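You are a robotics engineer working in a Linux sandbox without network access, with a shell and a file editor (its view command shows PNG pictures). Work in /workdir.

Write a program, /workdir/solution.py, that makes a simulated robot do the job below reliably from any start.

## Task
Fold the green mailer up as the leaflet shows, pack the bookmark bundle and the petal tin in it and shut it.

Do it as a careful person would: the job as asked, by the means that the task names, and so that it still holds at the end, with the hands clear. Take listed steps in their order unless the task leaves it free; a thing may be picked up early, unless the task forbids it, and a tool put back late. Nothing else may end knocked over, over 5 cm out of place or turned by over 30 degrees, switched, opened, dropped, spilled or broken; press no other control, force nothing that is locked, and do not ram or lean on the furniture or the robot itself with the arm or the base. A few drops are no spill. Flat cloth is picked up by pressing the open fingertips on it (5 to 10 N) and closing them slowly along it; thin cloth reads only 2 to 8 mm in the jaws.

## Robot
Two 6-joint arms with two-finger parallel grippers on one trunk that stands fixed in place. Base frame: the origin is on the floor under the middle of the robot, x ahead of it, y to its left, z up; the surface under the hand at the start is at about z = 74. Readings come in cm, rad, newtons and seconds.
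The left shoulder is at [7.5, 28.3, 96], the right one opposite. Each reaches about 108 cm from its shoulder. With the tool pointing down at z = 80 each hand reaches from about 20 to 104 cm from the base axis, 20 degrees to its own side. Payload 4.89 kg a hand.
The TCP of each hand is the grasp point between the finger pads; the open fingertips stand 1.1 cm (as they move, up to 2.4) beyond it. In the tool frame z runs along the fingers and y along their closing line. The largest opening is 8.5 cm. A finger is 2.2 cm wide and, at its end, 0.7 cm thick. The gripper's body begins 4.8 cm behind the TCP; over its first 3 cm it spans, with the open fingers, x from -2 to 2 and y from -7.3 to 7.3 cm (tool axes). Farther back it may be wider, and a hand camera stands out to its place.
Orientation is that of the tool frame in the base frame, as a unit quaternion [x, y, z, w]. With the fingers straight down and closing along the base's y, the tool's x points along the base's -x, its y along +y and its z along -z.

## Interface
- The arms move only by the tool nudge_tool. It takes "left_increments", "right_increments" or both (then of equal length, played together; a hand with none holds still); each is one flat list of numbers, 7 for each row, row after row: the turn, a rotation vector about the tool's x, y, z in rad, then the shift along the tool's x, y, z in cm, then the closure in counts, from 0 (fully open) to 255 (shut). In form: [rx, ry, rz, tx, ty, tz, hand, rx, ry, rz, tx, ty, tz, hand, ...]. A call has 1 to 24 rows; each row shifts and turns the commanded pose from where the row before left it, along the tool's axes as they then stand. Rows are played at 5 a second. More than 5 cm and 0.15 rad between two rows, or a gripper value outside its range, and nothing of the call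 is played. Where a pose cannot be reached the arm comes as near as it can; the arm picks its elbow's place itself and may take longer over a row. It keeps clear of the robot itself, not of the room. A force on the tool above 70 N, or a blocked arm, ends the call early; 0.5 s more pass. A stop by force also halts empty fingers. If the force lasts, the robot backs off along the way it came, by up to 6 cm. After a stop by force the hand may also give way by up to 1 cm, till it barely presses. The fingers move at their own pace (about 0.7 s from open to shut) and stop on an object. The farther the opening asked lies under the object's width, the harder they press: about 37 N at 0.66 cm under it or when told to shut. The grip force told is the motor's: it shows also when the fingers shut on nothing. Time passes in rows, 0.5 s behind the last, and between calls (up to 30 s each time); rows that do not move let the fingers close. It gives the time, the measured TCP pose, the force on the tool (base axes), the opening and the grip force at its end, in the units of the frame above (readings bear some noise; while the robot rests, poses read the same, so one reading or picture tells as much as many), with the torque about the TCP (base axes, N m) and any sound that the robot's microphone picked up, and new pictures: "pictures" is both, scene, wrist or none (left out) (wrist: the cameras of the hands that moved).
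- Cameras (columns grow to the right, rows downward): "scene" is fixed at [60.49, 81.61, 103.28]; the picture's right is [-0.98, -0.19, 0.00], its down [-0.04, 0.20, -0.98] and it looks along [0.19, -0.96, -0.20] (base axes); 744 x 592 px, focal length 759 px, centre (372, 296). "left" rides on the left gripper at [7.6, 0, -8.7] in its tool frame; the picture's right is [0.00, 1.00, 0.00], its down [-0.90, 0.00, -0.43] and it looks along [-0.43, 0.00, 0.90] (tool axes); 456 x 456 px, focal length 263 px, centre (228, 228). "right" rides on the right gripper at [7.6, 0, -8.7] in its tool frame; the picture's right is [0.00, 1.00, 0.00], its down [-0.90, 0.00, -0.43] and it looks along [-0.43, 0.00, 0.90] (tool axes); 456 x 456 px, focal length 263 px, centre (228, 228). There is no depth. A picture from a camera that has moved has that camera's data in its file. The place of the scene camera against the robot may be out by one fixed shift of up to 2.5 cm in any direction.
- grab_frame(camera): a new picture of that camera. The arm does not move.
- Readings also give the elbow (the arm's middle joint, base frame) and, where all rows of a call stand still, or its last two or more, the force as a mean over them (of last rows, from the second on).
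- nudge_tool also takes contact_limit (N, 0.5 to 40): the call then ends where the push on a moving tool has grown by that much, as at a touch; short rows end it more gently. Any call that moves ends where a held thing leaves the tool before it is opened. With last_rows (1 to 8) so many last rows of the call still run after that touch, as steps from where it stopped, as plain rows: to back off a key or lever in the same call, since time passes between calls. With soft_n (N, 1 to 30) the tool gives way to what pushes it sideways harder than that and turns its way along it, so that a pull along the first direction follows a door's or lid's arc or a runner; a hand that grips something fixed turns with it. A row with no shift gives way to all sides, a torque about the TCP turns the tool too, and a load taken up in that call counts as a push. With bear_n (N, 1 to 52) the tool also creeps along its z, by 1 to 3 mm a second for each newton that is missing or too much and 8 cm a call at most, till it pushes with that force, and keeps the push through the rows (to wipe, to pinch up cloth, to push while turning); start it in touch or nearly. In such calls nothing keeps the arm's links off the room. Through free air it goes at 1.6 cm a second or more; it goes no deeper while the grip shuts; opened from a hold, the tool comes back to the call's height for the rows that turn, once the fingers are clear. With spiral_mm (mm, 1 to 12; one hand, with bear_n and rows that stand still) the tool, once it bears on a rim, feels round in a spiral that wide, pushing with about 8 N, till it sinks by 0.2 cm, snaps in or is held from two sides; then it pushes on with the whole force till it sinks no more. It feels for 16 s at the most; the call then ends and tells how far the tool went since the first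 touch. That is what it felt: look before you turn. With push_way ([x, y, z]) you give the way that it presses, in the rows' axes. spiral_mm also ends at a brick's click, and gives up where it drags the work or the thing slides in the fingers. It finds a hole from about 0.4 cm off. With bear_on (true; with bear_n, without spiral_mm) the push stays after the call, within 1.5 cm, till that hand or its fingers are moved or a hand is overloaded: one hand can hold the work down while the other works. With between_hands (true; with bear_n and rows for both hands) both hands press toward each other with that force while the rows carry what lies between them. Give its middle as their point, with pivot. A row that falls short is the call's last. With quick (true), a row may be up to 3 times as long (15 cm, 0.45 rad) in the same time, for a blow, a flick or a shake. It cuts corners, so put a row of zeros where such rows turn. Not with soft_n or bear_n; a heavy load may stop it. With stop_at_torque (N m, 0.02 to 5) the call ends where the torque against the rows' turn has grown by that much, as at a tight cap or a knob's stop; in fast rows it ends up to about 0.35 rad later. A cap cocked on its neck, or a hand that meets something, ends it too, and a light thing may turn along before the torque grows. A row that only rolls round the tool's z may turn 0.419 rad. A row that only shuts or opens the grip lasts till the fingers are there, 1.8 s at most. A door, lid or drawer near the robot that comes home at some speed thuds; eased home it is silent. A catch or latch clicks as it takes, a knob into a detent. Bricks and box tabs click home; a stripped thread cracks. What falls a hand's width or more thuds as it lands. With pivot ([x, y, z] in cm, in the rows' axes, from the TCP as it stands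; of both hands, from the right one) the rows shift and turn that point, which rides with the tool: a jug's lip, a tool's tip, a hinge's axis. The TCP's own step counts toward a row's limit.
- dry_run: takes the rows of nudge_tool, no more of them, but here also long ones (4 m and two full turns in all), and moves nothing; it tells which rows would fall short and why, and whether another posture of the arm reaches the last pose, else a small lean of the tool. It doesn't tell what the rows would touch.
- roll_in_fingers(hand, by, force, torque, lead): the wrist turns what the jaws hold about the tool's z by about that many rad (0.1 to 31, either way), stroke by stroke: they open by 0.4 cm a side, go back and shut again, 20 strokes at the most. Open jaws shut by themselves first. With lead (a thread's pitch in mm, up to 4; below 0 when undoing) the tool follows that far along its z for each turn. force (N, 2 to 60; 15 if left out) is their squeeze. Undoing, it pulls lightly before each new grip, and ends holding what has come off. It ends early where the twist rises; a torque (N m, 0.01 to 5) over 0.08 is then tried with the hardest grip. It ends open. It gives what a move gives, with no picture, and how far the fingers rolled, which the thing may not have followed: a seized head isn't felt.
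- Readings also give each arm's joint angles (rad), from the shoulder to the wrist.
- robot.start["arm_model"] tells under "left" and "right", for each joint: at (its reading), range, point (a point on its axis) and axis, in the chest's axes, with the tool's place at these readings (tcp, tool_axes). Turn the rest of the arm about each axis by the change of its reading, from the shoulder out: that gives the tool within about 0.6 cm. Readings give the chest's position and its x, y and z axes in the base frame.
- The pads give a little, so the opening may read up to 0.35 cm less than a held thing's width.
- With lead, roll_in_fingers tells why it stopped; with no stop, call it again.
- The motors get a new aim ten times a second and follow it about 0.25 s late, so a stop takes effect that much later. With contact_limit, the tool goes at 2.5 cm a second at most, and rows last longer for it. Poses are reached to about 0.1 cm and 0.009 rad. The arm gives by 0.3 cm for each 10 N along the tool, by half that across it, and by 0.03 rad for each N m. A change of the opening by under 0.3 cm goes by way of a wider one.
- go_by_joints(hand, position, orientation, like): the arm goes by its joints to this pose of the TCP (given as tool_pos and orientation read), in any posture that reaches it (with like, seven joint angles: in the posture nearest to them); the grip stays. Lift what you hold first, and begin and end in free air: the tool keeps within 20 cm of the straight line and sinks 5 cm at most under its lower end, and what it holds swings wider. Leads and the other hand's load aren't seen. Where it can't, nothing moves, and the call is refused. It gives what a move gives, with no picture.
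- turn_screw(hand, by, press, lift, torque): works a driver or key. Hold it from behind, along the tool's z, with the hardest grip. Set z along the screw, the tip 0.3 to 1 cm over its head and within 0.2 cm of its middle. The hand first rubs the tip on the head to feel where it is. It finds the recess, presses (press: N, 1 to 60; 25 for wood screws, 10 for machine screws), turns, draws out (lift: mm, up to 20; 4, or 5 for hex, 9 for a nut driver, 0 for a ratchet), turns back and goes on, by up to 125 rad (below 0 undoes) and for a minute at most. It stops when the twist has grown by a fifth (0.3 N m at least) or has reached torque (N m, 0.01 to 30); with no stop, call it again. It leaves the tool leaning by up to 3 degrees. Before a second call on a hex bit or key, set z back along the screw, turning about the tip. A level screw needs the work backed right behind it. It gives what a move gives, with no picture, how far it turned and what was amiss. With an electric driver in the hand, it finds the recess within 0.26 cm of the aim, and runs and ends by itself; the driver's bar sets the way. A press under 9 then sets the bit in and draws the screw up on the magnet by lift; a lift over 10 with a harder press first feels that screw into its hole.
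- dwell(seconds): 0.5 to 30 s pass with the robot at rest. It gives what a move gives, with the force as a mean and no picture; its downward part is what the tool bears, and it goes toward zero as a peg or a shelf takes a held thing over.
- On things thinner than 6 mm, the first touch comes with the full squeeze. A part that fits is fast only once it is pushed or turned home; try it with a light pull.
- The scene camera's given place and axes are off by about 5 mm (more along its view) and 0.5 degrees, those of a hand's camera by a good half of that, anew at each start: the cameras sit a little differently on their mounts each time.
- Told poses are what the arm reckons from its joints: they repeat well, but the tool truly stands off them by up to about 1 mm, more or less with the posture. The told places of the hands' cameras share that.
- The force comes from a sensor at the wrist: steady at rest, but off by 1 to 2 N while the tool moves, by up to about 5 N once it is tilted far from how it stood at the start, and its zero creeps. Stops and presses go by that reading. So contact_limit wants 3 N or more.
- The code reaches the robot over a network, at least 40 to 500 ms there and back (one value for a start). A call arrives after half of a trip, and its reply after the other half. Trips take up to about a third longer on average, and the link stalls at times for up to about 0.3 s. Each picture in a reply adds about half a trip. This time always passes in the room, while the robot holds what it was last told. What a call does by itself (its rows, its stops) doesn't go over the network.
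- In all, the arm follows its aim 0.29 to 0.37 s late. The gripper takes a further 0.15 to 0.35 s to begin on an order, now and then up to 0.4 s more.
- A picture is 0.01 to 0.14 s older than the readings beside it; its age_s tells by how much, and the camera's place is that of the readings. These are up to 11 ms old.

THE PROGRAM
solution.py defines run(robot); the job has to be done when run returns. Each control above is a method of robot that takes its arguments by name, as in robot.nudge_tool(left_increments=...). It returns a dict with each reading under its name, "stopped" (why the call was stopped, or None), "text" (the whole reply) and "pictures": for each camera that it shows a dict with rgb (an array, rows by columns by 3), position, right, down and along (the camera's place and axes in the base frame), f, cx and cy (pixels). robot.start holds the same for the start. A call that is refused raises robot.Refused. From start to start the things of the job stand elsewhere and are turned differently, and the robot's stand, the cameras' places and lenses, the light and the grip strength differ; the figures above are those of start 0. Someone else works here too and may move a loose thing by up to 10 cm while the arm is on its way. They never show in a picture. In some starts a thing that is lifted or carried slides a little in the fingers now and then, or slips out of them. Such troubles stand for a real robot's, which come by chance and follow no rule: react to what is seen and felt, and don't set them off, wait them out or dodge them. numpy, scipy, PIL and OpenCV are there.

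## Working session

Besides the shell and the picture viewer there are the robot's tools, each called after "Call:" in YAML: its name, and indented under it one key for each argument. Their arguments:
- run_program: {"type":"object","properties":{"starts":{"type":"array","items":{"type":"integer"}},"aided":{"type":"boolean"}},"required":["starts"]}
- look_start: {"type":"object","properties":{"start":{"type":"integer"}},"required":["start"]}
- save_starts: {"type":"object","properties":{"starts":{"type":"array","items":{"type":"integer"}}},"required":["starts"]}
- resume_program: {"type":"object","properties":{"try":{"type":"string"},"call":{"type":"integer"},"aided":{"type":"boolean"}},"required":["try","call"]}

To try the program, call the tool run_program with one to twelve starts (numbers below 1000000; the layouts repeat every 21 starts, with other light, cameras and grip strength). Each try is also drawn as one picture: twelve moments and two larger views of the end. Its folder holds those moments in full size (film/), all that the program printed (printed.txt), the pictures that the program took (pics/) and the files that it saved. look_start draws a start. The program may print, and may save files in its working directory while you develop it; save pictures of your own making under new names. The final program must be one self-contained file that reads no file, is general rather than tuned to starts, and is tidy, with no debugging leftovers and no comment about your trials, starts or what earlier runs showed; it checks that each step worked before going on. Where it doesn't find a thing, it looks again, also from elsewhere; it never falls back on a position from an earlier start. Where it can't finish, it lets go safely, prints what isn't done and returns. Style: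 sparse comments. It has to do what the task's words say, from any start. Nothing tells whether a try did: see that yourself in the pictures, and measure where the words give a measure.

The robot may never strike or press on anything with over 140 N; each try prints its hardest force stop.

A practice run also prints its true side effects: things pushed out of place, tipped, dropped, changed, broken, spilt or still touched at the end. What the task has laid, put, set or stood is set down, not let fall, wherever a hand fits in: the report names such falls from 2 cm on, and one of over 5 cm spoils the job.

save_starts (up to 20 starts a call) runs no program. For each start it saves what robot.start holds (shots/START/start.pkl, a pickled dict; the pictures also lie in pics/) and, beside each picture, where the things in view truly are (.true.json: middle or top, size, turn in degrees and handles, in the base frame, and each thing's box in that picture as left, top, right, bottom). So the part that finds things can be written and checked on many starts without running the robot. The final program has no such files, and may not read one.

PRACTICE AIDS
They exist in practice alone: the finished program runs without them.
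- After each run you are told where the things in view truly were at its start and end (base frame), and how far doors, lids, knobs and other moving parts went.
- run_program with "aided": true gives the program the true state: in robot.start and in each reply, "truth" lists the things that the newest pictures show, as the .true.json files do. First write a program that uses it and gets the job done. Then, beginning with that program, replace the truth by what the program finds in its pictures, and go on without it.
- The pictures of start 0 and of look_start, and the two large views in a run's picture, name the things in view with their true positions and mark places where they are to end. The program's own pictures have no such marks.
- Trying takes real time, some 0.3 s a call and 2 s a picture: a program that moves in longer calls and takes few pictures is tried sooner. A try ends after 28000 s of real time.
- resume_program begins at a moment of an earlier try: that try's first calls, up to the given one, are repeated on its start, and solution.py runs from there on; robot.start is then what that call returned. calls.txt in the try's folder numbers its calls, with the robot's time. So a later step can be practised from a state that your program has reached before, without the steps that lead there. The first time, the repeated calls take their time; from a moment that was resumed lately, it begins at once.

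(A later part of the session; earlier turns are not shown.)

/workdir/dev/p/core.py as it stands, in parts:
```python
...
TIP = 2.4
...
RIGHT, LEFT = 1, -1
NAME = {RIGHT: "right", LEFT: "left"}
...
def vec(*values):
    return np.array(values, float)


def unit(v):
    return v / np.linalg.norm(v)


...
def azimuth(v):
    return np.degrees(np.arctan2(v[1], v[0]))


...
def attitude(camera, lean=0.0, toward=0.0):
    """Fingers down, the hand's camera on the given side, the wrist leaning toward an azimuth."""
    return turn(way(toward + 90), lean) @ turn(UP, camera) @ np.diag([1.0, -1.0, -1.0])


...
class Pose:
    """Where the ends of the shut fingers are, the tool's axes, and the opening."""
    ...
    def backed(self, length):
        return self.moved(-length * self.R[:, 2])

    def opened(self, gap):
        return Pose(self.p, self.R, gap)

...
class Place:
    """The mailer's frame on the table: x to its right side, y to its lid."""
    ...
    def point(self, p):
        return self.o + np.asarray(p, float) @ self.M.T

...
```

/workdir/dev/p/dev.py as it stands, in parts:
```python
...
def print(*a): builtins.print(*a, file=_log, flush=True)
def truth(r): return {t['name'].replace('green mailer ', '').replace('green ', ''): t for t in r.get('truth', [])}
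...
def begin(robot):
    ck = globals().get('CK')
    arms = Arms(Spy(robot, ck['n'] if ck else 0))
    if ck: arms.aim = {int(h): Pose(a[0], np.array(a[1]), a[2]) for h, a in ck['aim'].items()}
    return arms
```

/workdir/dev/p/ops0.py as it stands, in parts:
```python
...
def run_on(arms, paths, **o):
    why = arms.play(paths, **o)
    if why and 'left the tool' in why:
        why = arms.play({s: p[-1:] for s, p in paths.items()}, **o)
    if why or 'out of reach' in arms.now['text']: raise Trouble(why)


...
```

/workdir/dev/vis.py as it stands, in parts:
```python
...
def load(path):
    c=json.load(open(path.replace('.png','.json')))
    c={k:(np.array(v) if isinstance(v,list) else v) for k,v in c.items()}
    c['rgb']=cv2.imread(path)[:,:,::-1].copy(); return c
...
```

```bash
cd /workdir; dev/last 600 | sed -E 's/ (L|R)(FE|BE|IW|OW|WT)=[0-9]+//g'
```

```text
#198 346s tuck held r F[2 0 8] g0.96 l F[-1 0 0] g0.33 M 70.1 -0.2 0.1 -90 t0 | BW=89 FW=86 LLW=91 lid=-4 RLW=88
#200 350s tuck top r F[2 3 7] g0.96 l F[-3 -1 5] g0.26 M 70.2 -0.2 0.1 -90 t0 | BW=88 FW=86 LLW=91 RLW=88 TF=83
#202 353s tuck free r F[3 4 6] g0.96 l F[-1 1 2] g3.00 M 70.1 -0.2 0.0 -90 t0 | BW=88 FW=86 LLW=91 RLW=88 TF=41
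#207 363s pressed r F[1 -4 16] l F[-1 1 2] g3.00 M 70.4 -0.1 0.0 -90 t0 | BW=88 FW=86 RLW=88 TF=41
CHECK TK 207
#210 368s corner r F[0 -3 16] l F[0 -2 5] g4.12 M 70.4 -0.1 0.0 -90 t0 | BW=88 FW=86 LLW=91 lid=5 RLW=88 TF=99
#212 371s lid 20 r F[1 -3 16] l F[0 -1 5] g4.12 M 70.4 -0.1 0.0 -90 t0 | BW=88 FW=86 LLW=91 lid=27 RLW=88 TF=102
#214 372s lid 30 r F[0 -3 16] l F[0 -1 4] g4.12 M 70.4 -0.1 0.0 -90 t0 | FW=86 LLW=91 lid=36 RLW=88 TF=101
#216 374s lid 45 r F[0 -3 16] l F[1 -2 4] g4.12 M 70.4 -0.1 0.0 -90 t0 | FW=86 LLW=91 lid=50 RLW=88 TF=102
#218 376s lid 58 r F[0 -3 15] l F[-1 -2 4] g4.12 M 70.5 -0.1 0.0 -90 t0 | FW=86 LLW=91 lid=62 RLW=88 TF=103
#220 378s lid 66 r F[0 -1 14] l F[1 -3 6] g4.22 M 70.5 -0.1 0.0 -90 t0 | FW=86 LLW=91 lid=66 RLW=88 TF=102
#222 379s lid 74 r F[-1 -1 14] l F[1 0 5] g4.12 M 70.5 -0.2 0.0 -90 t0 | FW=86 LLW=91 lid=74 RLW=88 TF=96
#224 381s lid 90 r F[1 -1 15] l F[0 -1 2] g4.09 M 70.5 -0.2 0.0 -90 t0 | FW=86 LLW=91 lid=91 RLW=89 TF=87
CHECK SHUT 224
#226 384s let go r F[0 -1 14] l F[0 0 0] g4.09 M 70.5 -0.1 0.0 -90 t0 | BW=88 FW=86 LLW=91 lid=91 RLW=89 TF=87
#229 386s free r F[0 0 -1] l F[0 0 0] g4.09 M 70.5 -0.2 0.0 -90 t0 | FW=86 LLW=91 lid=91 RLW=89 TF=87
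```

View /workdir/runs/035_start4/film.png

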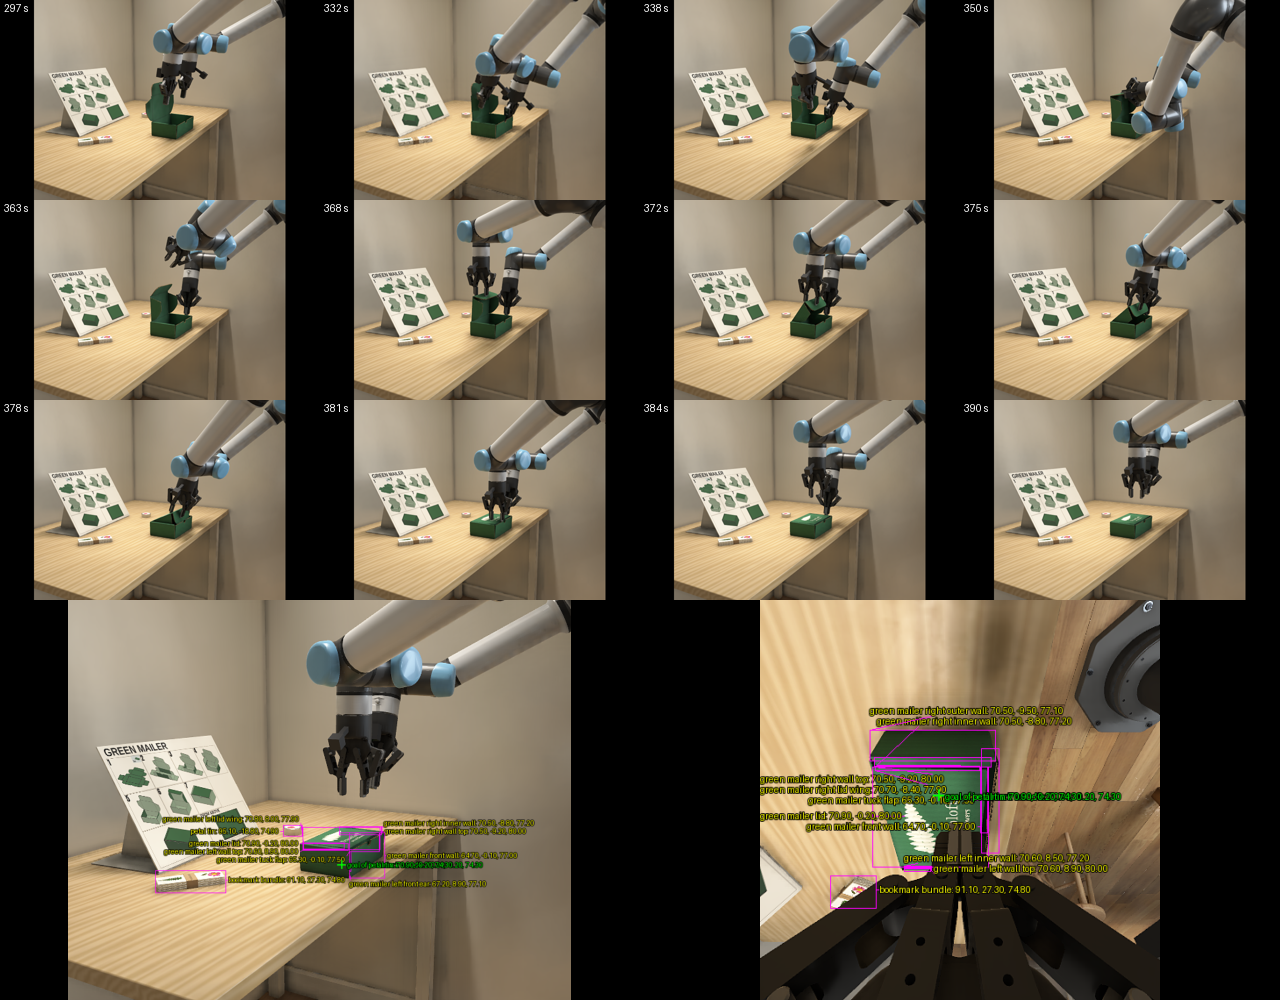

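```bash
cd /workdir; cp dev/p/ops0.py dev/ops0_proven.py; ls shots/0 shots/0/pics; python3 - <<'EOF'
import cv2,numpy as np,glob
ims=[cv2.resize(cv2.imread(glob.glob(f'shots/{i}/pics/*scene.png')[0]),(310,247),interpolation=cv2.INTER_AREA) for i in range(21)]
for i,m in enumerate(ims): cv2.putText(m,str(i),(5,20),0,.7,(0,0,255),2)
ims+= [0*ims[0]]*4
cv2.imwrite('tmp/a.png',np.vstack([np.hstack(ims[5*r:5*r+5]) for r in range(5)]))
EOF
```

```text
shots/0:
pics
start.pkl

shots/0/pics:
000_left.json
000_left.png
000_left.true.json
000_right.json
000_right.png
000_right.true.json
000_scene.json
000_scene.png
000_scene.true.json
```

View /workdir/tmp/a.png

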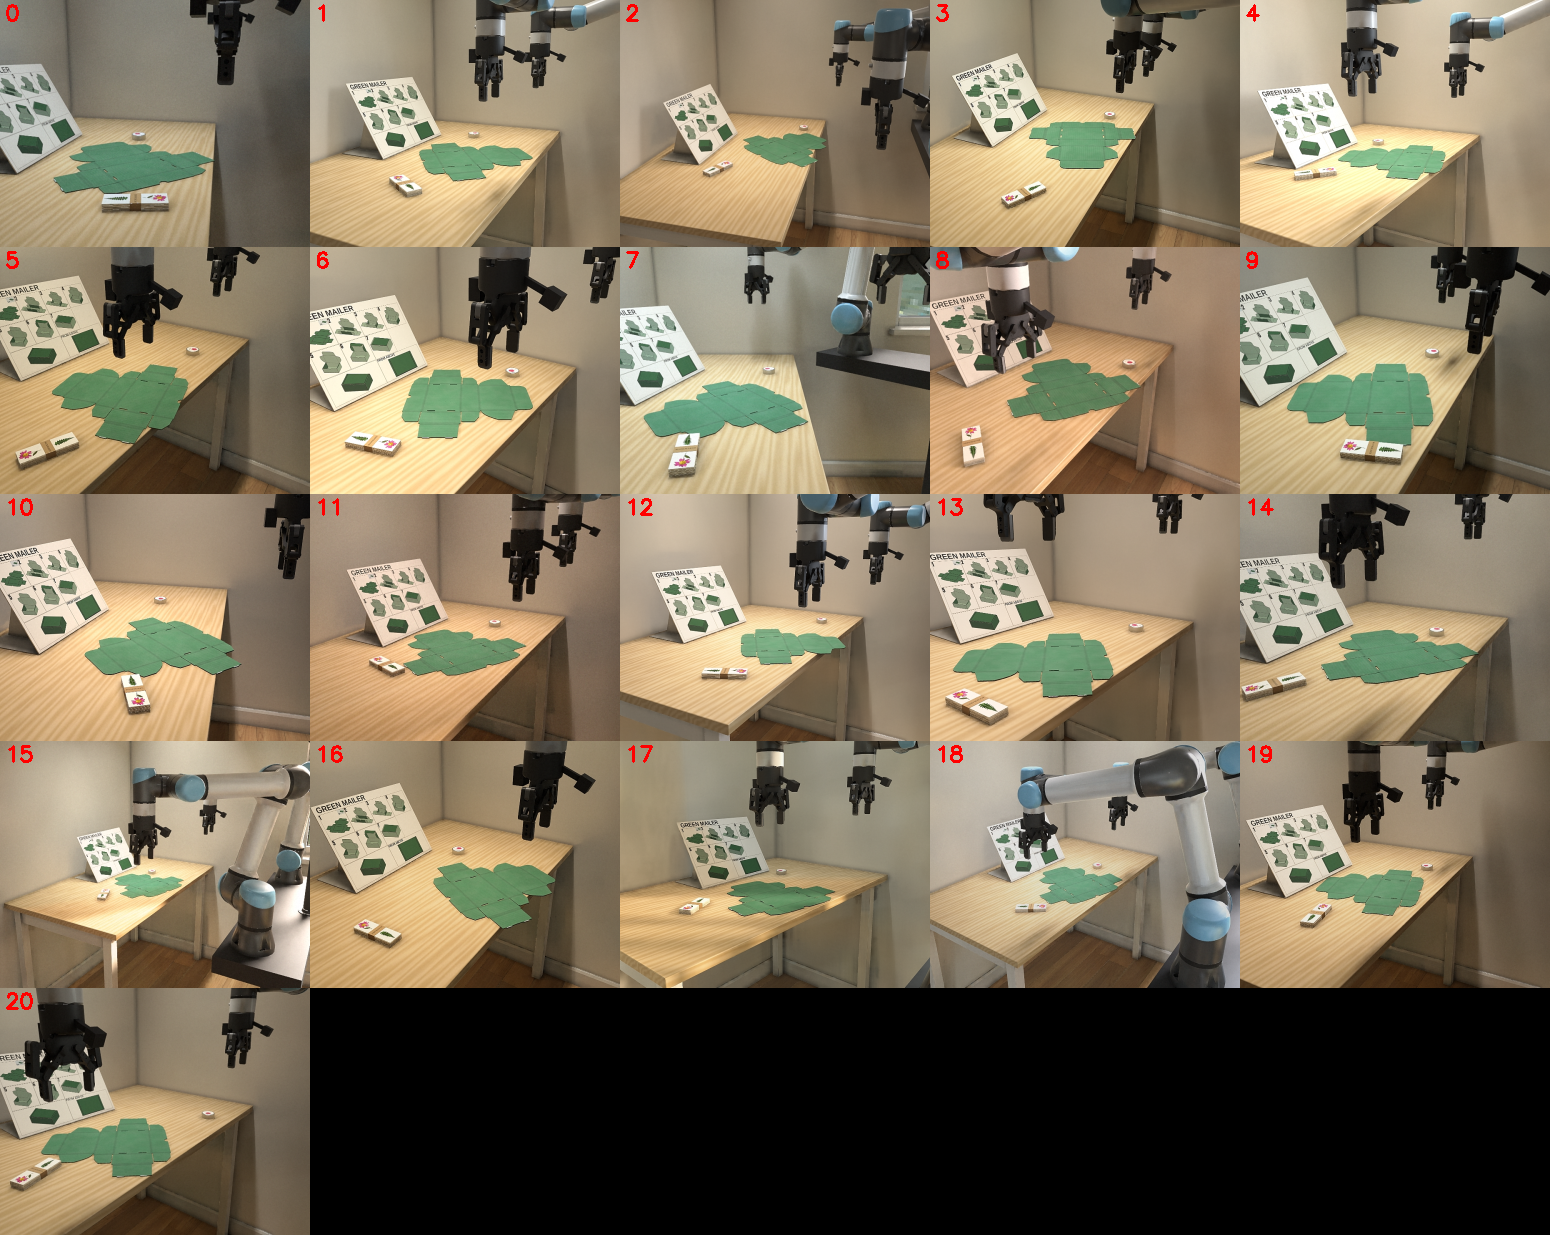

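```bash
cd /workdir; python3 - <<'EOF'
import json,glob
for i in range(21):
    t=json.load(open(f'shots/{i}/pics/000_scene.true.json'))
    t=t if isinstance(t,list) else t.get('things',t)
    d={x['name']:x for x in t}
    print(i,d['green mailer']['centre'],d['green mailer']['yaw'],d['bookmark bundle']['centre'],d['bookmark bundle']['yaw'],d['petal tin']['centre'])
print(d['bookmark bundle'],d['petal tin'])
EOF
cat > tmp/e.py <<'EOF'


def viewpoint(target, heading, height, lean=0.0):
    R = attitude(heading, lean, heading)
    sight = R @ unit(vec(-0.25, 0, 0.97))
    camera = target - sight * height / -sight[2]
    return Pose(camera - R @ vec(7.6, 0, -8.7 - TIP), R)


def run(robot):
    arms = begin(robot)
    T = truth(robot.start)
    m = T['mailer']; box = Place(*m['centre'][:2], m['yaw']); c = box.point(vec(0, 5, 0))
    try:
        rest = {s: Pose(vec(60, -27 * s, 104), attitude(180, 22, 180)) for s in NAME}
        run_on(arms, {s: [rest[s]] for s in NAME}, pictures='wrist')
        for s, item in ((RIGHT, 'petal tin'), (LEFT, 'bookmark bundle')):
            for h, hh, lean in ((90 * s, 36, 0), (180, 36, 12), (-90 * s, 36, 0)):
                p = viewpoint(c, h, hh, lean)
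                if np.hypot(*(p.backed(26.6).p[:2] - vec(6, -42 * s))) < 88:
                    run_on(arms, {s: [p]}, pictures='wrist', speed=24, swing=.14)
            q = vec(*T[item]['centre']); out = azimuth(q - vec(6, -42 * s, 0))
            p = viewpoint(q, out + 180, 22, 20)
            if np.hypot(*(p.backed(26.6).p[:2] - vec(6, -42 * s))) < 90:
                run_on(arms, {s: [Pose(vec(70, -27 * s, 104), attitude(180, 22, 180)), p.opened(8.5)]}, pictures='wrist', speed=24, swing=.14)
            run_on(arms, {s: [rest[s]]}, speed=24, swing=.14)
    except Trouble as t:
        print('TROUBLE', t)
EOF
cd dev; ./mk "core dev ops0" tmp/e.py
```

```text
0 [78.6, 5.4, 74.1] -137.0 [74.5, 26.1, 74.8] -166.0 [86.8, -25.2, 74.9]
1 [86.4, 2.2, 74.1] 129.0 [86.8, 32.1, 74.8] -32.0 [93.2, -31.1, 74.9]
2 [82.0, -6.5, 74.1] 145.0 [100.7, 21.5, 74.8] -113.0 [75.0, -39.1, 74.9]
3 [80.2, -22.5, 74.1] 22.0 [79.6, 24.1, 74.8] 62.0 [75.2, -43.4, 74.9]
4 [71.0, -3.9, 74.1] -75.0 [91.1, 27.3, 74.8] -129.0 [95.1, -18.8, 74.9]
5 [70.3, 6.1, 74.1] -74.0 [74.0, 38.2, 74.8] 67.0 [73.2, -31.2, 74.9]
6 [86.9, -10.1, 74.1] 126.0 [84.9, 19.0, 74.8] -160.0 [77.1, -38.5, 74.9]
7 [68.3, -41.4, 74.1] -98.0 [95.6, -26.6, 74.8] 56.0 [41.5, -60.0, 74.9]
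8 [73.6, -9.5, 74.1] -124.0 [81.2, 25.7, 74.8] -36.0 [67.9, -37.8, 74.9]
9 [77.0, 7.1, 74.1] -64.0 [69.4, 30.4, 74.8] 18.0 [76.3, -25.9, 74.9]
10 [77.6, 1.0, 74.1] -43.0 [81.8, 32.6, 74.8] 116.0 [91.2, -36.3, 74.9]
11 [76.8, 3.0, 74.1] -117.0 [93.3, 24.7, 74.8] -15.0 [82.6, -30.6, 74.9]
12 [84.5, -5.1, 74.1] 123.0 [81.2, 28.7, 74.8] -153.0 [79.5, -47.3, 74.9]
13 [76.0, -11.6, 74.1] -50.0 [73.3, 18.9, 74.8] 1.0 [72.4, -46.0, 74.9]
14 [75.9, 1.4, 74.1] -127.0 [92.6, 30.7, 74.8] 65.0 [76.7, -24.2, 74.9]
15 [75.3, -9.8, 74.1] -105.0 [91.4, 16.8, 74.8] -65.0 [89.2, -32.2, 74.9]
16 [79.9, -8.3, 74.1] 151.0 [90.5, 26.9, 74.8] 2.0 [102.5, -30.6, 74.9]
17 [73.7, 1.5, 74.1] -102.0 [91.9, 28.4, 74.8] 113.0 [100.0, -28.5, 74.9]
18 [73.3, 1.3, 74.1] -110.0 [79.6, 31.5, 74.8] -143.0 [81.0, -24.0, 74.9]
19 [76.1, -2.7, 74.1] -74.0 [85.8, 28.4, 74.8] -77.0 [72.7, -30.4, 74.9]
20 [77.3, -6.6, 74.1] -49.0 [82.7, 24.1, 74.8] 104.0 [68.8, -42.7, 74.9]
{'name': 'bookmark bundle', 'centre': [82.7, 24.1, 74.8], 'size': [13.0, 4.5, 1.7], 'yaw': 104.0, 'tilt': 0, 'foot_top_z': [74.0, 75.7], 'box': [23, 407, 148, 486]} {'name': 'petal tin', 'centre': [68.8, -42.7, 74.9], 'size': [5.2, 5.2, 1.9], 'yaw': 23.0, 'tilt': 0, 'foot_top_z': [74.0, 75.9], 'box': [484, 295, 515, 315]}
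```

Call:
run_program:
  starts: [21,23,24,28,29,31,37,38]
  aided: true

```text
start 21: the program ran to its end; ended at 29 s after 10 calls; force stops 0; side effects: none; picture: runs/036_start21/film.png
truly, at the start (base frame, cm): green mailer middle [78.6, 5.4, 74.1], turned -137.0 degrees; bookmark bundle middle [74.5, 26.1, 74.8], turned -166.0 degrees; green mailer inside top [78.8, 5.1, 74.3], turned -137.0 degrees; petal tin middle [86.8, -25.2, 74.9], turned -115.0 degrees; green mailer right inner wall middle [64.8, -7.2, 74.1], turned to 0.0 degrees (shut 90.0, open 0.0); green mailer right wall top middle [67.2, -5.0, 74.1], turned to 0.0 degrees (shut 90.0, open 0.0); green mailer right outer wall middle [69.5, -2.9, 74.1], turned to -0.0 degrees (shut 90.0, open 0.0); green mailer front wall middle [72.8, 11.7, 74.1], turned to 0.0 degrees (shut 90.0, open 0.0); green mailer left front ear middle [81.3, 19.4, 74.1], turned to -0.0 degrees (shut 90.0, open 0.0); green mailer right front ear middle [64.4, 3.9, 74.1], turned to -0.0 degrees (shut 90.0, open 0.0); green mailer right back ear middle [75.8, -8.5, 74.1], turned to 0.0 degrees (shut 90.0, open 0.0); green mailer right lid wing middle [82.5, -14.1, 74.1], turned to 0.0 degrees (shut 90.0, open 0.0); green mailer left outer wall middle [87.6, 13.7, 74.1], turned to -0.0 degrees (shut 90.0, open 0.0); green mailer left wall top middle [90.0, 15.9, 74.1], turned to 0.0 degrees (shut 90.0, open 0.0); green mailer left inner wall middle [92.3, 18.0, 74.1], turned to 0.0 degrees (shut 90.0, open 0.0)
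truly, at the end (base frame, cm): green mailer middle [78.6, 5.4, 74.1], turned -137.0 degrees; bookmark bundle middle [74.5, 26.1, 74.8], turned -166.0 degrees; green mailer inside top [78.8, 5.1, 74.3], turned -137.0 degrees; petal tin middle [86.8, -25.2, 74.9], turned -115.0 degrees; green mailer right inner wall middle [64.8, -7.2, 74.1], turned to 0.0 degrees (shut 90.0, open 0.0); green mailer front wall middle [72.8, 11.7, 74.1], turned to 0.0 degrees (shut 90.0, open 0.0); green mailer right wall top middle [67.2, -5.0, 74.1], turned to 0.0 degrees (shut 90.0, open 0.0); green mailer left front ear middle [81.3, 19.4, 74.1], turned to -0.0 degrees (shut 90.0, open 0.0); green mailer right front ear middle [64.4, 3.9, 74.1], turned to -0.0 degrees (shut 90.0, open 0.0); green mailer right back ear middle [75.8, -8.5, 74.1], turned to 0.0 degrees (shut 90.0, open 0.0); green mailer right outer wall middle [69.5, -2.9, 74.1], turned to -0.0 degrees (shut 90.0, open 0.0); green mailer right lid wing middle [82.5, -14.1, 74.1], turned to 0.0 degrees (shut 90.0, open 0.0); green mailer left outer wall middle [87.6, 13.7, 74.1], turned to -0.0 degrees (shut 90.0, open 0.0)
truly, parts that move: green mailer right inner wall turns from 90 (shut) to 0 (open) degrees: 0 at the start, 0 to 0 on the way, 0 at the end; green mailer right wall top turns from 90 (shut) to 0 (open) degrees: 0 at the start, 0 to 0 on the way, 0 at the end; green mailer right outer wall turns from 90 (shut) to 0 (open) degrees: -0 at the start, -0 to -0 on the way, -0 at the end; green mailer front wall turns from 90 (shut) to 0 (open) degrees: 0 at the start, 0 to 0 on the way, 0 at the end; green mailer left front ear turns from 90 (shut) to 0 (open) degrees: -0 at the start, -0 to -0 on the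 way, -0 at the end; green mailer right front ear turns from 90 (shut) to 0 (open) degrees: -0 at the start, -0 to -0 on the way, -0 at the end; green mailer right back ear turns from 90 (shut) to 0 (open) degrees: 0 at the start, 0 to 0 on the way, 0 at the end; green mailer right lid wing turns from 90 (shut) to 0 (open) degrees: 0 at the start, 0 to 0 on the way, 0 at the end

start 23: the program ran to its end; ended at 27 s after 9 calls; force stops 0; side effects: none; picture: runs/036_start23/film.png
truly, at the start (base frame, cm): green mailer middle [82.0, -6.5, 74.1], turned 145.0 degrees; bookmark bundle middle [100.7, 21.5, 74.8], turned -113.0 degrees; green mailer inside top [81.8, -6.8, 74.3], turned 145.0 degrees; petal tin middle [75.0, -39.1, 74.9], turned 134.0 degrees; green mailer tuck flap middle [67.7, -26.9, 74.1], turned to -0.0 degrees (shut 90.0, open 0.0); green mailer lid middle [72.3, -20.3, 74.1], turned to -0.0 degrees (shut 90.0, open 0.0); green mailer left lid wing middle [80.7, -26.4, 74.1], turned to 0.0 degrees (shut 90.0, open 0.0); green mailer right lid wing middle [63.8, -14.5, 74.1], turned to 0.0 degrees (shut 90.0, open 0.0); green mailer back wall middle [77.1, -13.5, 74.1], turned to -0.0 degrees (shut 90.0, open 0.0); green mailer right inner wall middle [66.8, 4.2, 74.1], turned to 0.0 degrees (shut 90.0, open 0.0); green mailer left back ear middle [86.6, -20.0, 74.1], turned to 0.0 degrees (shut 90.0, open 0.0); green mailer right back ear middle [67.8, -6.8, 74.1], turned to 0.0 degrees (shut 90.0, open 0.0); green mailer right wall top middle [69.4, 2.4, 74.1], turned to 0.0 degrees (shut 90.0, open 0.0); green mailer right outer wall middle [72.0, 0.6, 74.1], turned to -0.0 degrees (shut 90.0, open 0.0);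 green mailer right front ear middle [77.5, 7.0, 74.1], turned to -0.0 degrees (shut 90.0, open 0.0); green mailer left outer wall middle [92.1, -13.5, 74.1], turned to -0.0 degrees (shut 90.0, open 0.0)
truly, at the end (base frame, cm): green mailer middle [82.0, -6.5, 74.1], turned 145.0 degrees; bookmark bundle middle [100.7, 21.5, 74.8], turned -113.0 degrees; green mailer inside top [81.8, -6.8, 74.3], turned 145.0 degrees; petal tin middle [75.0, -39.1, 74.9], turned 134.0 degrees; green mailer tuck flap middle [67.7, -26.9, 74.1], turned to -0.0 degrees (shut 90.0, open 0.0); green mailer right lid wing middle [63.8, -14.5, 74.1], turned to 0.0 degrees (shut 90.0, open 0.0); green mailer lid middle [72.3, -20.3, 74.1], turned to -0.0 degrees (shut 90.0, open 0.0); green mailer left lid wing middle [80.7, -26.4, 74.1], turned to 0.0 degrees (shut 90.0, open 0.0); green mailer right back ear middle [67.8, -6.8, 74.1], turned to 0.0 degrees (shut 90.0, open 0.0); green mailer back wall middle [77.1, -13.5, 74.1], turned to -0.0 degrees (shut 90.0, open 0.0); green mailer right inner wall middle [66.8, 4.2, 74.1], turned to 0.0 degrees (shut 90.0, open 0.0); green mailer right wall top middle [69.4, 2.4, 74.1], turned to 0.0 degrees (shut 90.0, open 0.0); green mailer right front ear middle [77.5, 7.0, 74.1], turned to -0.0 degrees (shut 90.0, open 0.0); green mailer left back ear middle [86.6, -20.0, 74.1], turned to 0.0 degrees (shut 90.0, open 0.0); green mailer right outer wall middle [72.0, 0.6, 74.1], turned to -0.0 degrees (shut 90.0, open 0.0)
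truly, parts that move: green mailer tuck flap turns from 90 (shut) to 0 (open) degrees: -0 at the start, -0 to -0 on the way, -0 at the end; green mailer lid turns from 90 (shut) to 0 (open) degrees: -0 at the start, -0 to -0 on the way, -0 at the end; green mailer left lid wing turns from 90 (shut) to 0 (open) degrees: 0 at the start, 0 to 0 on the way, 0 at the end; green mailer right lid wing turns from 90 (shut) to 0 (open) degrees: 0 at the start, 0 to 0 on the way, 0 at the end; green mailer back wall turns from 90 (shut) to 0 (open) degrees: -0 at the start, -0 to -0 on the way, -0 at the end; green mailer right inner wall turns from 90 (shut) to 0 (open) degrees: 0 at the start, 0 to 0 on the way, 0 at the end; green mailer left back ear turns from 90 (shut) to 0 (open) degrees: 0 at the start, 0 to 0 on the way, 0 at the end; green mailer right back ear turns from 90 (shut) to 0 (open) degrees: 0 at the start, 0 to 0 on the way, 0 at the end

start 24: the program ran to its end; ended at 27 s after 9 calls; force stops 0; side effects: none; picture: runs/036_start24/film.png
truly, at the start (base frame, cm): green mailer middle [80.2, -22.5, 74.1], turned 22.0 degrees; bookmark bundle middle [79.6, 24.1, 74.8], turned 62.0 degrees; green mailer inside top [80.1, -22.1, 74.3], turned 22.0 degrees; petal tin middle [75.2, -43.4, 74.9], turned 10.0 degrees; green mailer left inner wall middle [63.0, -29.6, 74.1], turned to 0.0 degrees (shut 90.0, open 0.0); green mailer left wall top middle [65.9, -28.4, 74.1], turned to 0.0 degrees (shut 90.0, open 0.0); green mailer tuck flap middle [70.8, 0.6, 74.1], turned to -0.0 degrees (shut 90.0, open 0.0); green mailer left outer wall middle [68.9, -27.1, 74.1], turned to -0.0 degrees (shut 90.0, open 0.0); green mailer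 left front ear middle [72.8, -34.6, 74.1], turned to -0.0 degrees (shut 90.0, open 0.0); green mailer left lid wing middle [64.2, -10.7, 74.1], turned to 0.0 degrees (shut 90.0, open 0.0); green mailer left back ear middle [66.4, -19.1, 74.1], turned to 0.0 degrees (shut 90.0, open 0.0); green mailer lid middle [73.8, -6.8, 74.1], turned to -0.0 degrees (shut 90.0, open 0.0); green mailer right lid wing middle [83.3, -2.8, 74.1], turned to 0.0 degrees (shut 90.0, open 0.0)
truly, at the end (base frame, cm): green mailer middle [80.2, -22.5, 74.1], turned 22.0 degrees; bookmark bundle middle [79.6, 24.1, 74.8], turned 62.0 degrees; green mailer inside top [80.1, -22.1, 74.3], turned 22.0 degrees; petal tin middle [75.2, -43.4, 74.9], turned 10.0 degrees; green mailer left inner wall middle [63.0, -29.6, 74.1], turned to 0.0 degrees (shut 90.0, open 0.0); green mailer left wall top middle [65.9, -28.4, 74.1], turned to 0.0 degrees (shut 90.0, open 0.0); green mailer left outer wall middle [68.9, -27.1, 74.1], turned to -0.0 degrees (shut 90.0, open 0.0); green mailer left back ear middle [66.4, -19.1, 74.1], turned to 0.0 degrees (shut 90.0, open 0.0); green mailer left front ear middle [72.8, -34.6, 74.1], turned to -0.0 degrees (shut 90.0, open 0.0); green mailer left lid wing middle [64.2, -10.7, 74.1], turned to 0.0 degrees (shut 90.0, open 0.0); green mailer back wall middle [77.0, -14.6, 74.1], turned to -0.0 degrees (shut 90.0, open 0.0); green mailer front wall middle [83.5, -30.4, 74.1], turned to 0.0 degrees (shut 90.0, open 0.0); green mailer lid middle [73.8, -6.8, 74.1], turned to -0.0 degrees (shut 90.0, open 0.0); green mailer tuck flap middle [70.8, 0.6, 74.1], turned to -0.0 degrees (shut 90.0, open 0.0)
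truly, parts that move: green mailer left inner wall turns from 90 (shut) to 0 (open) degrees: 0 at the start, 0 to 0 on the way, 0 at the end; green mailer left wall top turns from 90 (shut) to 0 (open) degrees: 0 at the start, 0 to 0 on the way, 0 at the end; green mailer tuck flap turns from 90 (shut) to 0 (open) degrees: -0 at the start, -0 to -0 on the way, -0 at the end; green mailer left outer wall turns from 90 (shut) to 0 (open) degrees: -0 at the start, -0 to -0 on the way, -0 at the end; green mailer left front ear turns from 90 (shut) to 0 (open) degrees: -0 at the start, -0 to -0 on the way, -0 at the end; green mailer left lid wing turns from 90 (shut) to 0 (open) degrees: 0 at the start, 0 to 0 on the way, 0 at the end; green mailer left back ear turns from 90 (shut) to 0 (open) degrees: 0 at the start, 0 to 0 on the way, 0 at the end; green mailer lid turns from 90 (shut) to 0 (open) degrees: -0 at the start, -0 to -0 on the way, -0 at the end

start 28: the program ran to its end; ended at 23 s after 7 calls; force stops 0; side effects: none; picture: runs/036_start28/film.png
truly, at the start (base frame, cm): green mailer middle [68.3, -41.4, 74.1], turned -98.0 degrees; bookmark bundle middle [95.6, -26.6, 74.8], turned 56.0 degrees; green mailer inside top [68.7, -41.4, 74.3], turned -98.0 degrees; petal tin middle [41.5, -60.0, 74.9], turned -129.0 degrees; green mailer right front ear middle [58.4, -51.6, 74.1], turned to -0.0 degrees (shut 90.0, open 0.0); green mailer front wall middle [59.8, -40.2, 74.1], turned to 0.0 degrees (shut 90.0, open 0.0); green mailer right outer wall middle [66.6, -53.5, 74.1], turned to -0.0 degrees (shut 90.0, open 0.0); green mailer right wall top middle [66.1, -56.7, 74.1], turned to 0.0 degrees (shut 90.0, open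 0.0); green mailer right inner wall middle [65.7, -59.9, 74.1], turned to 0.0 degrees (shut 90.0, open 0.0); green mailer left inner wall middle [70.8, -22.9, 74.1], turned to 0.0 degrees (shut 90.0, open 0.0); green mailer left front ear middle [61.5, -28.9, 74.1], turned to -0.0 degrees (shut 90.0, open 0.0); green mailer left wall top middle [70.4, -26.0, 74.1], turned to 0.0 degrees (shut 90.0, open 0.0)
truly, at the end (base frame, cm): green mailer middle [68.3, -41.4, 74.1], turned -98.0 degrees; bookmark bundle middle [95.6, -26.6, 74.8], turned 56.0 degrees; green mailer inside top [68.7, -41.4, 74.3], turned -98.0 degrees; petal tin middle [41.5, -60.0, 74.9], turned -129.0 degrees; green mailer left front ear middle [61.5, -28.9, 74.1], turned to -0.0 degrees (shut 90.0, open 0.0); green mailer left outer wall middle [69.9, -29.3, 74.1], turned to -0.0 degrees (shut 90.0, open 0.0); green mailer left wall top middle [70.4, -26.0, 74.1], turned to 0.0 degrees (shut 90.0, open 0.0); green mailer left inner wall middle [70.8, -22.9, 74.1], turned to 0.0 degrees (shut 90.0, open 0.0); green mailer front wall middle [59.8, -40.2, 74.1], turned to 0.0 degrees (shut 90.0, open 0.0); green mailer left back ear middle [78.2, -31.2, 74.1], turned to 0.0 degrees (shut 90.0, open 0.0); green mailer back wall middle [76.8, -42.6, 74.1], turned to -0.0 degrees (shut 90.0, open 0.0); green mailer right front ear middle [58.4, -51.6, 74.1], turned to -0.0 degrees (shut 90.0, open 0.0); green mailer right outer wall middle [66.6, -53.5, 74.1], turned to -0.0 degrees (shut 90.0, open 0.0); green mailer left lid wing middle [86.6, -33.5, 74.1], turned to 0.0 degrees (shut 90.0, open 0.0); green mailer right wall top middle [66.1, -56.7, 74.1], turned to 0.0 degrees (shut 90.0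, open 0.0); green mailer lid middle [85.1, -43.7, 74.1], turned to -0.0 degrees (shut 90.0, open 0.0)
truly, parts that move: green mailer right front ear turns from 90 (shut) to 0 (open) degrees: -0 at the start, -0 to -0 on the way, -0 at the end; green mailer front wall turns from 90 (shut) to 0 (open) degrees: 0 at the start, 0 to 0 on the way, 0 at the end; green mailer right outer wall turns from 90 (shut) to 0 (open) degrees: -0 at the start, -0 to -0 on the way, -0 at the end; green mailer right wall top turns from 90 (shut) to 0 (open) degrees: 0 at the start, 0 to 0 on the way, 0 at the end; green mailer right inner wall turns from 90 (shut) to 0 (open) degrees: 0 at the start, 0 to 0 on the way, 0 at the end; green mailer left inner wall turns from 90 (shut) to 0 (open) degrees: 0 at the start, 0 to 0 on the way, 0 at the end; green mailer left front ear turns from 90 (shut) to 0 (open) degrees: -0 at the start, -0 to -0 on the way, -0 at the end; green mailer left wall top turns from 90 (shut) to 0 (open) degrees: 0 at the start, 0 to 0 on the way, 0 at the end

start 29: the program ran to its end; ended at 25 s after 9 calls; force stops 0; side effects: none; picture: runs/036_start29/film.png
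truly, at the start (base frame, cm): green mailer middle [73.6, -9.5, 74.1], turned -124.0 degrees; bookmark bundle middle [81.2, 25.7, 74.8], turned -36.0 degrees; green mailer inside top [73.9, -9.7, 74.3], turned -124.0 degrees; petal tin middle [67.9, -37.8, 74.9], turned 56.0 degrees; green mailer right inner wall middle [63.2, -25.1, 74.1], turned to 0.0 degrees (shut 90.0, open 0.0); green mailer right wall top middle [65.0, -22.4, 74.1], turned to 0.0 degrees (shut 90.0, open 0.0); green mailer right outer wall middle [66.8, -19.7, 74.1], turned to -0.0 degrees (shut 90.0, open 0.0); green mailer right front ear middle [60.2, -14.4, 74.1], turned to -0.0 degrees (shut 90.0, open 0.0); green mailer right back ear middle [74.2, -23.7, 74.1], turned to 0.0 degrees (shut 90.0, open 0.0); green mailer left front ear middle [72.9, 4.7, 74.1], turned to -0.0 degrees (shut 90.0, open 0.0); green mailer front wall middle [66.5, -4.8, 74.1], turned to 0.0 degrees (shut 90.0, open 0.0); green mailer right lid wing middle [82.1, -27.5, 74.1], turned to 0.0 degrees (shut 90.0, open 0.0); green mailer back wall middle [80.7, -14.2, 74.1], turned to -0.0 degrees (shut 90.0, open 0.0); green mailer left wall top middle [82.1, 3.4, 74.1], turned to 0.0 degrees (shut 90.0, open 0.0); green mailer left inner wall middle [83.9, 6.1, 74.1], turned to 0.0 degrees (shut 90.0, open 0.0); green mailer left outer wall middle [80.3, 0.7, 74.1], turned to -0.0 degrees (shut 90.0, open 0.0)
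truly, at the end (base frame, cm): green mailer middle [73.6, -9.5, 74.1], turned -124.0 degrees; bookmark bundle middle [81.2, 25.7, 74.8], turned -36.0 degrees; green mailer inside top [73.9, -9.7, 74.3], turned -124.0 degrees; petal tin middle [67.9, -37.8, 74.9], turned 56.0 degrees; green mailer right inner wall middle [63.2, -25.1, 74.1], turned to 0.0 degrees (shut 90.0, open 0.0); green mailer right wall top middle [65.0, -22.4, 74.1], turned to 0.0 degrees (shut 90.0, open 0.0); green mailer right outer wall middle [66.8, -19.7, 74.1], turned to -0.0 degrees (shut 90.0, open 0.0); green mailer right front ear middle [60.2, -14.4, 74.1], turned to -0.0 degrees (shut 90.0, open 0.0); green mailer right back ear middle [74.2, -23.7, 74.1], turned to 0.0 degrees (shut 90.0, open 0.0); green mailer right lid wing middle [82.1, -27.5, 74.1], turned to 0.0 degrees (shut 90.0, open 0.0); green mailer front wall middle [66.5, -4.8, 74.1], turned to 0.0 degrees (shut 90.0, open 0.0); green mailer back wall middle [80.7, -14.2, 74.1], turned to -0.0 degrees (shut 90.0, open 0.0); green mailer left front ear middle [72.9, 4.7, 74.1], turned to -0.0 degrees (shut 90.0, open 0.0); green mailer lid middle [87.7, -18.9, 74.1], turned to -0.0 degrees (shut 90.0, open 0.0)
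truly, parts that move: green mailer right inner wall turns from 90 (shut) to 0 (open) degrees: 0 at the start, 0 to 0 on the way, 0 at the end; green mailer right wall top turns from 90 (shut) to 0 (open) degrees: 0 at the start, 0 to 0 on the way, 0 at the end; green mailer right outer wall turns from 90 (shut) to 0 (open) degrees: -0 at the start, -0 to -0 on the way, -0 at the end; green mailer right front ear turns from 90 (shut) to 0 (open) degrees: -0 at the start, -0 to -0 on the way, -0 at the end; green mailer right back ear turns from 90 (shut) to 0 (open) degrees: 0 at the start, 0 to 0 on the way, 0 at the end; green mailer left front ear turns from 90 (shut) to 0 (open) degrees: -0 at the start, -0 to -0 on the way, -0 at the end; green mailer front wall turns from 90 (shut) to 0 (open) degrees: 0 at the start, 0 to 0 on the way, 0 at the end; green mailer right lid wing turns from 90 (shut) to 0 (open) degrees: 0 at the start, 0 to 0 on the way, 0 at the end

start 31: the program ran to its end; ended at 31 s after 10 calls; force stops 0; side effects: none; picture: runs/036_start31/film.png
truly, at the start (base frame, cm): green mailer middle [77.6, 1.0, 74.1], turned -43.0 degrees; bookmark bundle middle [81.8, 32.6, 74.8], turned 116.0 degrees; green mailer inside top [77.9, 1.3, 74.3], turned -43.0 degrees; petal tin middle [91.2, -36.3, 74.9], turned 38.0 degrees; green mailer left lid wing middle [81.8, 20.5, 74.1], turned to 0.0 degrees (shut 90.0, open 0.0); green mailer left back ear middle [75.0, 15.0, 74.1], turned to 0.0 degrees (shut 90.0, open 0.0); green mailer left inner wall middle [64.0, 13.8, 74.1], turned to 0.0 degrees (shut 90.0, open 0.0); green mailer left wall top middle [66.3, 11.6, 74.1], turned to 0.0 degrees (shut 90.0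, open 0.0); green mailer left outer wall middle [68.7, 9.4, 74.1], turned to -0.0 degrees (shut 90.0, open 0.0); green mailer lid middle [89.2, 13.3, 74.1], turned to -0.0 degrees (shut 90.0, open 0.0); green mailer tuck flap middle [94.7, 19.1, 74.1], turned to -0.0 degrees (shut 90.0, open 0.0); green mailer back wall middle [83.5, 7.2, 74.1], turned to -0.0 degrees (shut 90.0, open 0.0); green mailer left front ear middle [63.5, 2.7, 74.1], turned to -0.0 degrees (shut 90.0, open 0.0); green mailer front wall middle [71.8, -5.2, 74.1], turned to 0.0 degrees (shut 90.0, open 0.0); green mailer right front ear middle [80.2, -13.0, 74.1], turned to -0.0 degrees (shut 90.0, open 0.0)
truly, at the end (base frame, cm): green mailer middle [77.6, 1.0, 74.1], turned -43.0 degrees; bookmark bundle middle [81.8, 32.6, 74.8], turned 116.0 degrees; green mailer inside top [77.9, 1.3, 74.3], turned -43.0 degrees; petal tin middle [91.2, -36.3, 74.9], turned 38.0 degrees; green mailer left inner wall middle [64.0, 13.8, 74.1], turned to 0.0 degrees (shut 90.0, open 0.0); green mailer left wall top middle [66.3, 11.6, 74.1], turned to 0.0 degrees (shut 90.0, open 0.0); green mailer left back ear middle [75.0, 15.0, 74.1], turned to 0.0 degrees (shut 90.0, open 0.0); green mailer left outer wall middle [68.7, 9.4, 74.1], turned to -0.0 degrees (shut 90.0, open 0.0); green mailer left lid wing middle [81.8, 20.5, 74.1], turned to 0.0 degrees (shut 90.0, open 0.0); green mailer left front ear middle [63.5, 2.7, 74.1], turned to -0.0 degrees (shut 90.0, open 0.0); green mailer front wall middle [71.8, -5.2, 74.1], turned to 0.0 degrees (shut 90.0, open 0.0); green mailer right front ear middle [80.2, -13.0, 74.1], turned to -0.0 degrees (shut 90.0, open 0.0); green mailer back wall middle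 [83.5, 7.2, 74.1], turned to -0.0 degrees (shut 90.0, open 0.0)
truly, parts that move: green mailer left lid wing turns from 90 (shut) to 0 (open) degrees: 0 at the start, 0 to 0 on the way, 0 at the end; green mailer left back ear turns from 90 (shut) to 0 (open) degrees: 0 at the start, 0 to 0 on the way, 0 at the end; green mailer left inner wall turns from 90 (shut) to 0 (open) degrees: 0 at the start, 0 to 0 on the way, 0 at the end; green mailer left wall top turns from 90 (shut) to 0 (open) degrees: 0 at the start, 0 to 0 on the way, 0 at the end; green mailer left outer wall turns from 90 (shut) to 0 (open) degrees: -0 at the start, -0 to -0 on the way, -0 at the end; green mailer lid turns from 90 (shut) to 0 (open) degrees: -0 at the start, -0 to -0 on the way, -0 at the end; green mailer tuck flap turns from 90 (shut) to 0 (open) degrees: -0 at the start, -0 to -0 on the way, -0 at the end; green mailer back wall turns from 90 (shut) to 0 (open) degrees: -0 at the start, -0 to -0 on the way, -0 at the end

start 37: the program ran to its end; ended at 30 s after 9 calls; force stops 0; side effects: none; picture: runs/036_start37/film.png
truly, at the start (base frame, cm): green mailer middle [79.9, -8.3, 74.1], turned 151.0 degrees; bookmark bundle middle [90.5, 26.9, 74.8], turned 2.0 degrees; green mailer inside top [79.7, -8.6, 74.3], turned 151.0 degrees; petal tin middle [102.5, -30.6, 74.9], turned 178.0 degrees; green mailer tuck flap middle [67.8, -30.1, 74.1], turned to -0.0 degrees (shut 90.0, open 0.0); green mailer right lid wing middle [62.6, -18.2, 74.1], turned to 0.0 degrees (shut 90.0, open 0.0); green mailer lid middle [71.7, -23.1, 74.1], turned to -0.0 degrees (shut 90.0, open 0.0); green mailer right front ear middle [73.9, 4.6, 74.1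], turned to -0.0 degrees (shut 90.0, open 0.0); green mailer right inner wall middle [63.6, 0.7, 74.1], turned to -0.0 degrees (shut 90.0, open 0.0); green mailer left lid wing middle [80.7, -28.2, 74.1], turned to 0.0 degrees (shut 90.0, open 0.0); green mailer right wall top middle [66.3, -0.8, 74.1], turned to -0.0 degrees (shut 90.0, open 0.0); green mailer back wall middle [75.8, -15.8, 74.1], turned to -0.0 degrees (shut 90.0, open 0.0); green mailer right back ear middle [65.8, -10.1, 74.1], turned to 0.0 degrees (shut 90.0, open 0.0); green mailer right outer wall middle [69.2, -2.4, 74.1], turned to -0.0 degrees (shut 90.0, open 0.0); green mailer left back ear middle [85.9, -21.2, 74.1], turned to 0.0 degrees (shut 90.0, open 0.0); green mailer front wall middle [84.0, -0.8, 74.1], turned to 0.0 degrees (shut 90.0, open 0.0)
truly, at the end (base frame, cm): green mailer middle [79.9, -8.3, 74.1], turned 151.0 degrees; bookmark bundle middle [90.5, 26.9, 74.8], turned 2.0 degrees; green mailer inside top [79.7, -8.6, 74.3], turned 151.0 degrees; petal tin middle [102.5, -30.6, 74.9], turned 178.0 degrees; green mailer tuck flap middle [67.8, -30.1, 74.1], turned to -0.0 degrees (shut 90.0, open 0.0); green mailer right lid wing middle [62.6, -18.2, 74.1], turned to 0.0 degrees (shut 90.0, open 0.0); green mailer lid middle [71.7, -23.1, 74.1], turned to -0.0 degrees (shut 90.0, open 0.0); green mailer right back ear middle [65.8, -10.1, 74.1], turned to 0.0 degrees (shut 90.0, open 0.0); green mailer back wall middle [75.8, -15.8, 74.1], turned to -0.0 degrees (shut 90.0, open 0.0); green mailer left lid wing middle [80.7, -28.2, 74.1], turned to 0.0 degrees (shut 90.0, open 0.0); green mailer right outer wall middle [69.2, -2.4, 74.1], turned to -0.0 degrees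 (shut 90.0, open 0.0); green mailer right inner wall middle [63.6, 0.7, 74.1], turned to -0.0 degrees (shut 90.0, open 0.0); green mailer right front ear middle [73.9, 4.6, 74.1], turned to -0.0 degrees (shut 90.0, open 0.0); green mailer right wall top middle [66.3, -0.8, 74.1], turned to -0.0 degrees (shut 90.0, open 0.0); green mailer left back ear middle [85.9, -21.2, 74.1], turned to 0.0 degrees (shut 90.0, open 0.0)
truly, parts that move: green mailer tuck flap turns from 90 (shut) to 0 (open) degrees: -0 at the start, -0 to -0 on the way, -0 at the end; green mailer right lid wing turns from 90 (shut) to 0 (open) degrees: 0 at the start, 0 to 0 on the way, 0 at the end; green mailer lid turns from 90 (shut) to 0 (open) degrees: -0 at the start, -0 to -0 on the way, -0 at the end; green mailer right front ear turns from 90 (shut) to 0 (open) degrees: -0 at the start, -0 to -0 on the way, -0 at the end; green mailer right inner wall turns from 90 (shut) to 0 (open) degrees: -0 at the start, -0 to -0 on the way, -0 at the end; green mailer left lid wing turns from 90 (shut) to 0 (open) degrees: 0 at the start, 0 to 0 on the way, 0 at the end; green mailer right wall top turns from 90 (shut) to 0 (open) degrees: -0 at the start, -0 to -0 on the way, -0 at the end; green mailer back wall turns from 90 (shut) to 0 (open) degrees: -0 at the start, -0 to -0 on the way, -0 at the end

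start 38: the program ran to its end; ended at 38 s after 11 calls; force stops 0; side effects: none; picture: runs/036_start38/film.png
truly, at the start (base frame, cm): green mailer middle [73.7, 1.5, 74.1], turned -102.0 degrees; bookmark bundle middle [91.9, 28.4, 74.8], turned 113.0 degrees; green mailer inside top [74.1, 1.4, 74.3], turned -102.0 degrees; petal tin middle [100.0, -28.5, 74.9], turned -10.0 degrees; green mailer left inner wall middle [77.4, 19.7, 74.1], turned to 0.0 degrees (shut 90.0, open 0.0); green mailer left front ear middle [67.7, 14.4, 74.1], turned to -0.0 degrees (shut 90.0, open 0.0); green mailer left wall top middle [76.8, 16.6, 74.1], turned to 0.0 degrees (shut 90.0, open 0.0); green mailer left outer wall middle [76.1, 13.5, 74.1], turned to -0.0 degrees (shut 90.0, open 0.0); green mailer left back ear middle [84.2, 11.0, 74.1], turned to 0.0 degrees (shut 90.0, open 0.0); green mailer front wall middle [65.3, 3.2, 74.1], turned to 0.0 degrees (shut 90.0, open 0.0)
truly, at the end (base frame, cm): green mailer middle [73.7, 1.5, 74.1], turned -102.0 degrees; bookmark bundle middle [91.9, 28.4, 74.8], turned 113.0 degrees; green mailer inside top [74.1, 1.4, 74.3], turned -102.0 degrees; petal tin middle [100.0, -28.5, 74.9], turned -10.0 degrees; green mailer right inner wall middle [69.9, -16.8, 74.1], turned to 0.0 degrees (shut 90.0, open 0.0); green mailer left front ear middle [67.7, 14.4, 74.1], turned to -0.0 degrees (shut 90.0, open 0.0); green mailer right wall top middle [70.5, -13.7, 74.1], turned to 0.0 degrees (shut 90.0, open 0.0); green mailer right front ear middle [63.1, -8.1, 74.1], turned to -0.0 degrees (shut 90.0, open 0.0); green mailer left inner wall middle [77.4, 19.7, 74.1], turned to 0.0 degrees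 (shut 90.0, open 0.0); green mailer right outer wall middle [71.2, -10.5, 74.1], turned to -0.0 degrees (shut 90.0, open 0.0); green mailer left wall top middle [76.8, 16.6, 74.1], turned to 0.0 degrees (shut 90.0, open 0.0); green mailer left outer wall middle [76.1, 13.5, 74.1], turned to -0.0 degrees (shut 90.0, open 0.0); green mailer front wall middle [65.3, 3.2, 74.1], turned to 0.0 degrees (shut 90.0, open 0.0); green mailer right back ear middle [79.6, -11.5, 74.1], turned to 0.0 degrees (shut 90.0, open 0.0); green mailer left back ear middle [84.2, 11.0, 74.1], turned to 0.0 degrees (shut 90.0, open 0.0)
truly, parts that move: green mailer left inner wall turns from 90 (shut) to 0 (open) degrees: 0 at the start, 0 to 0 on the way, 0 at the end; green mailer left front ear turns from 90 (shut) to 0 (open) degrees: -0 at the start, -0 to -0 on the way, -0 at the end; green mailer left wall top turns from 90 (shut) to 0 (open) degrees: 0 at the start, 0 to 0 on the way, 0 at the end; green mailer left outer wall turns from 90 (shut) to 0 (open) degrees: -0 at the start, -0 to -0 on the way, -0 at the end; green mailer left back ear turns from 90 (shut) to 0 (open) degrees: 0 at the start, 0 to 0 on the way, 0 at the end; green mailer front wall turns from 90 (shut) to 0 (open) degrees: 0 at the start, 0 to 0 on the way, 0 at the end; green mailer right inner wall turns from 90 (shut) to 0 (open) degrees: 0 at the start, 0 to 0 on the way, 0 at the end; green mailer right wall top turns from 90 (shut) to 0 (open) degrees: 0 at the start, 0 to 0 on the way, 0 at the end
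```

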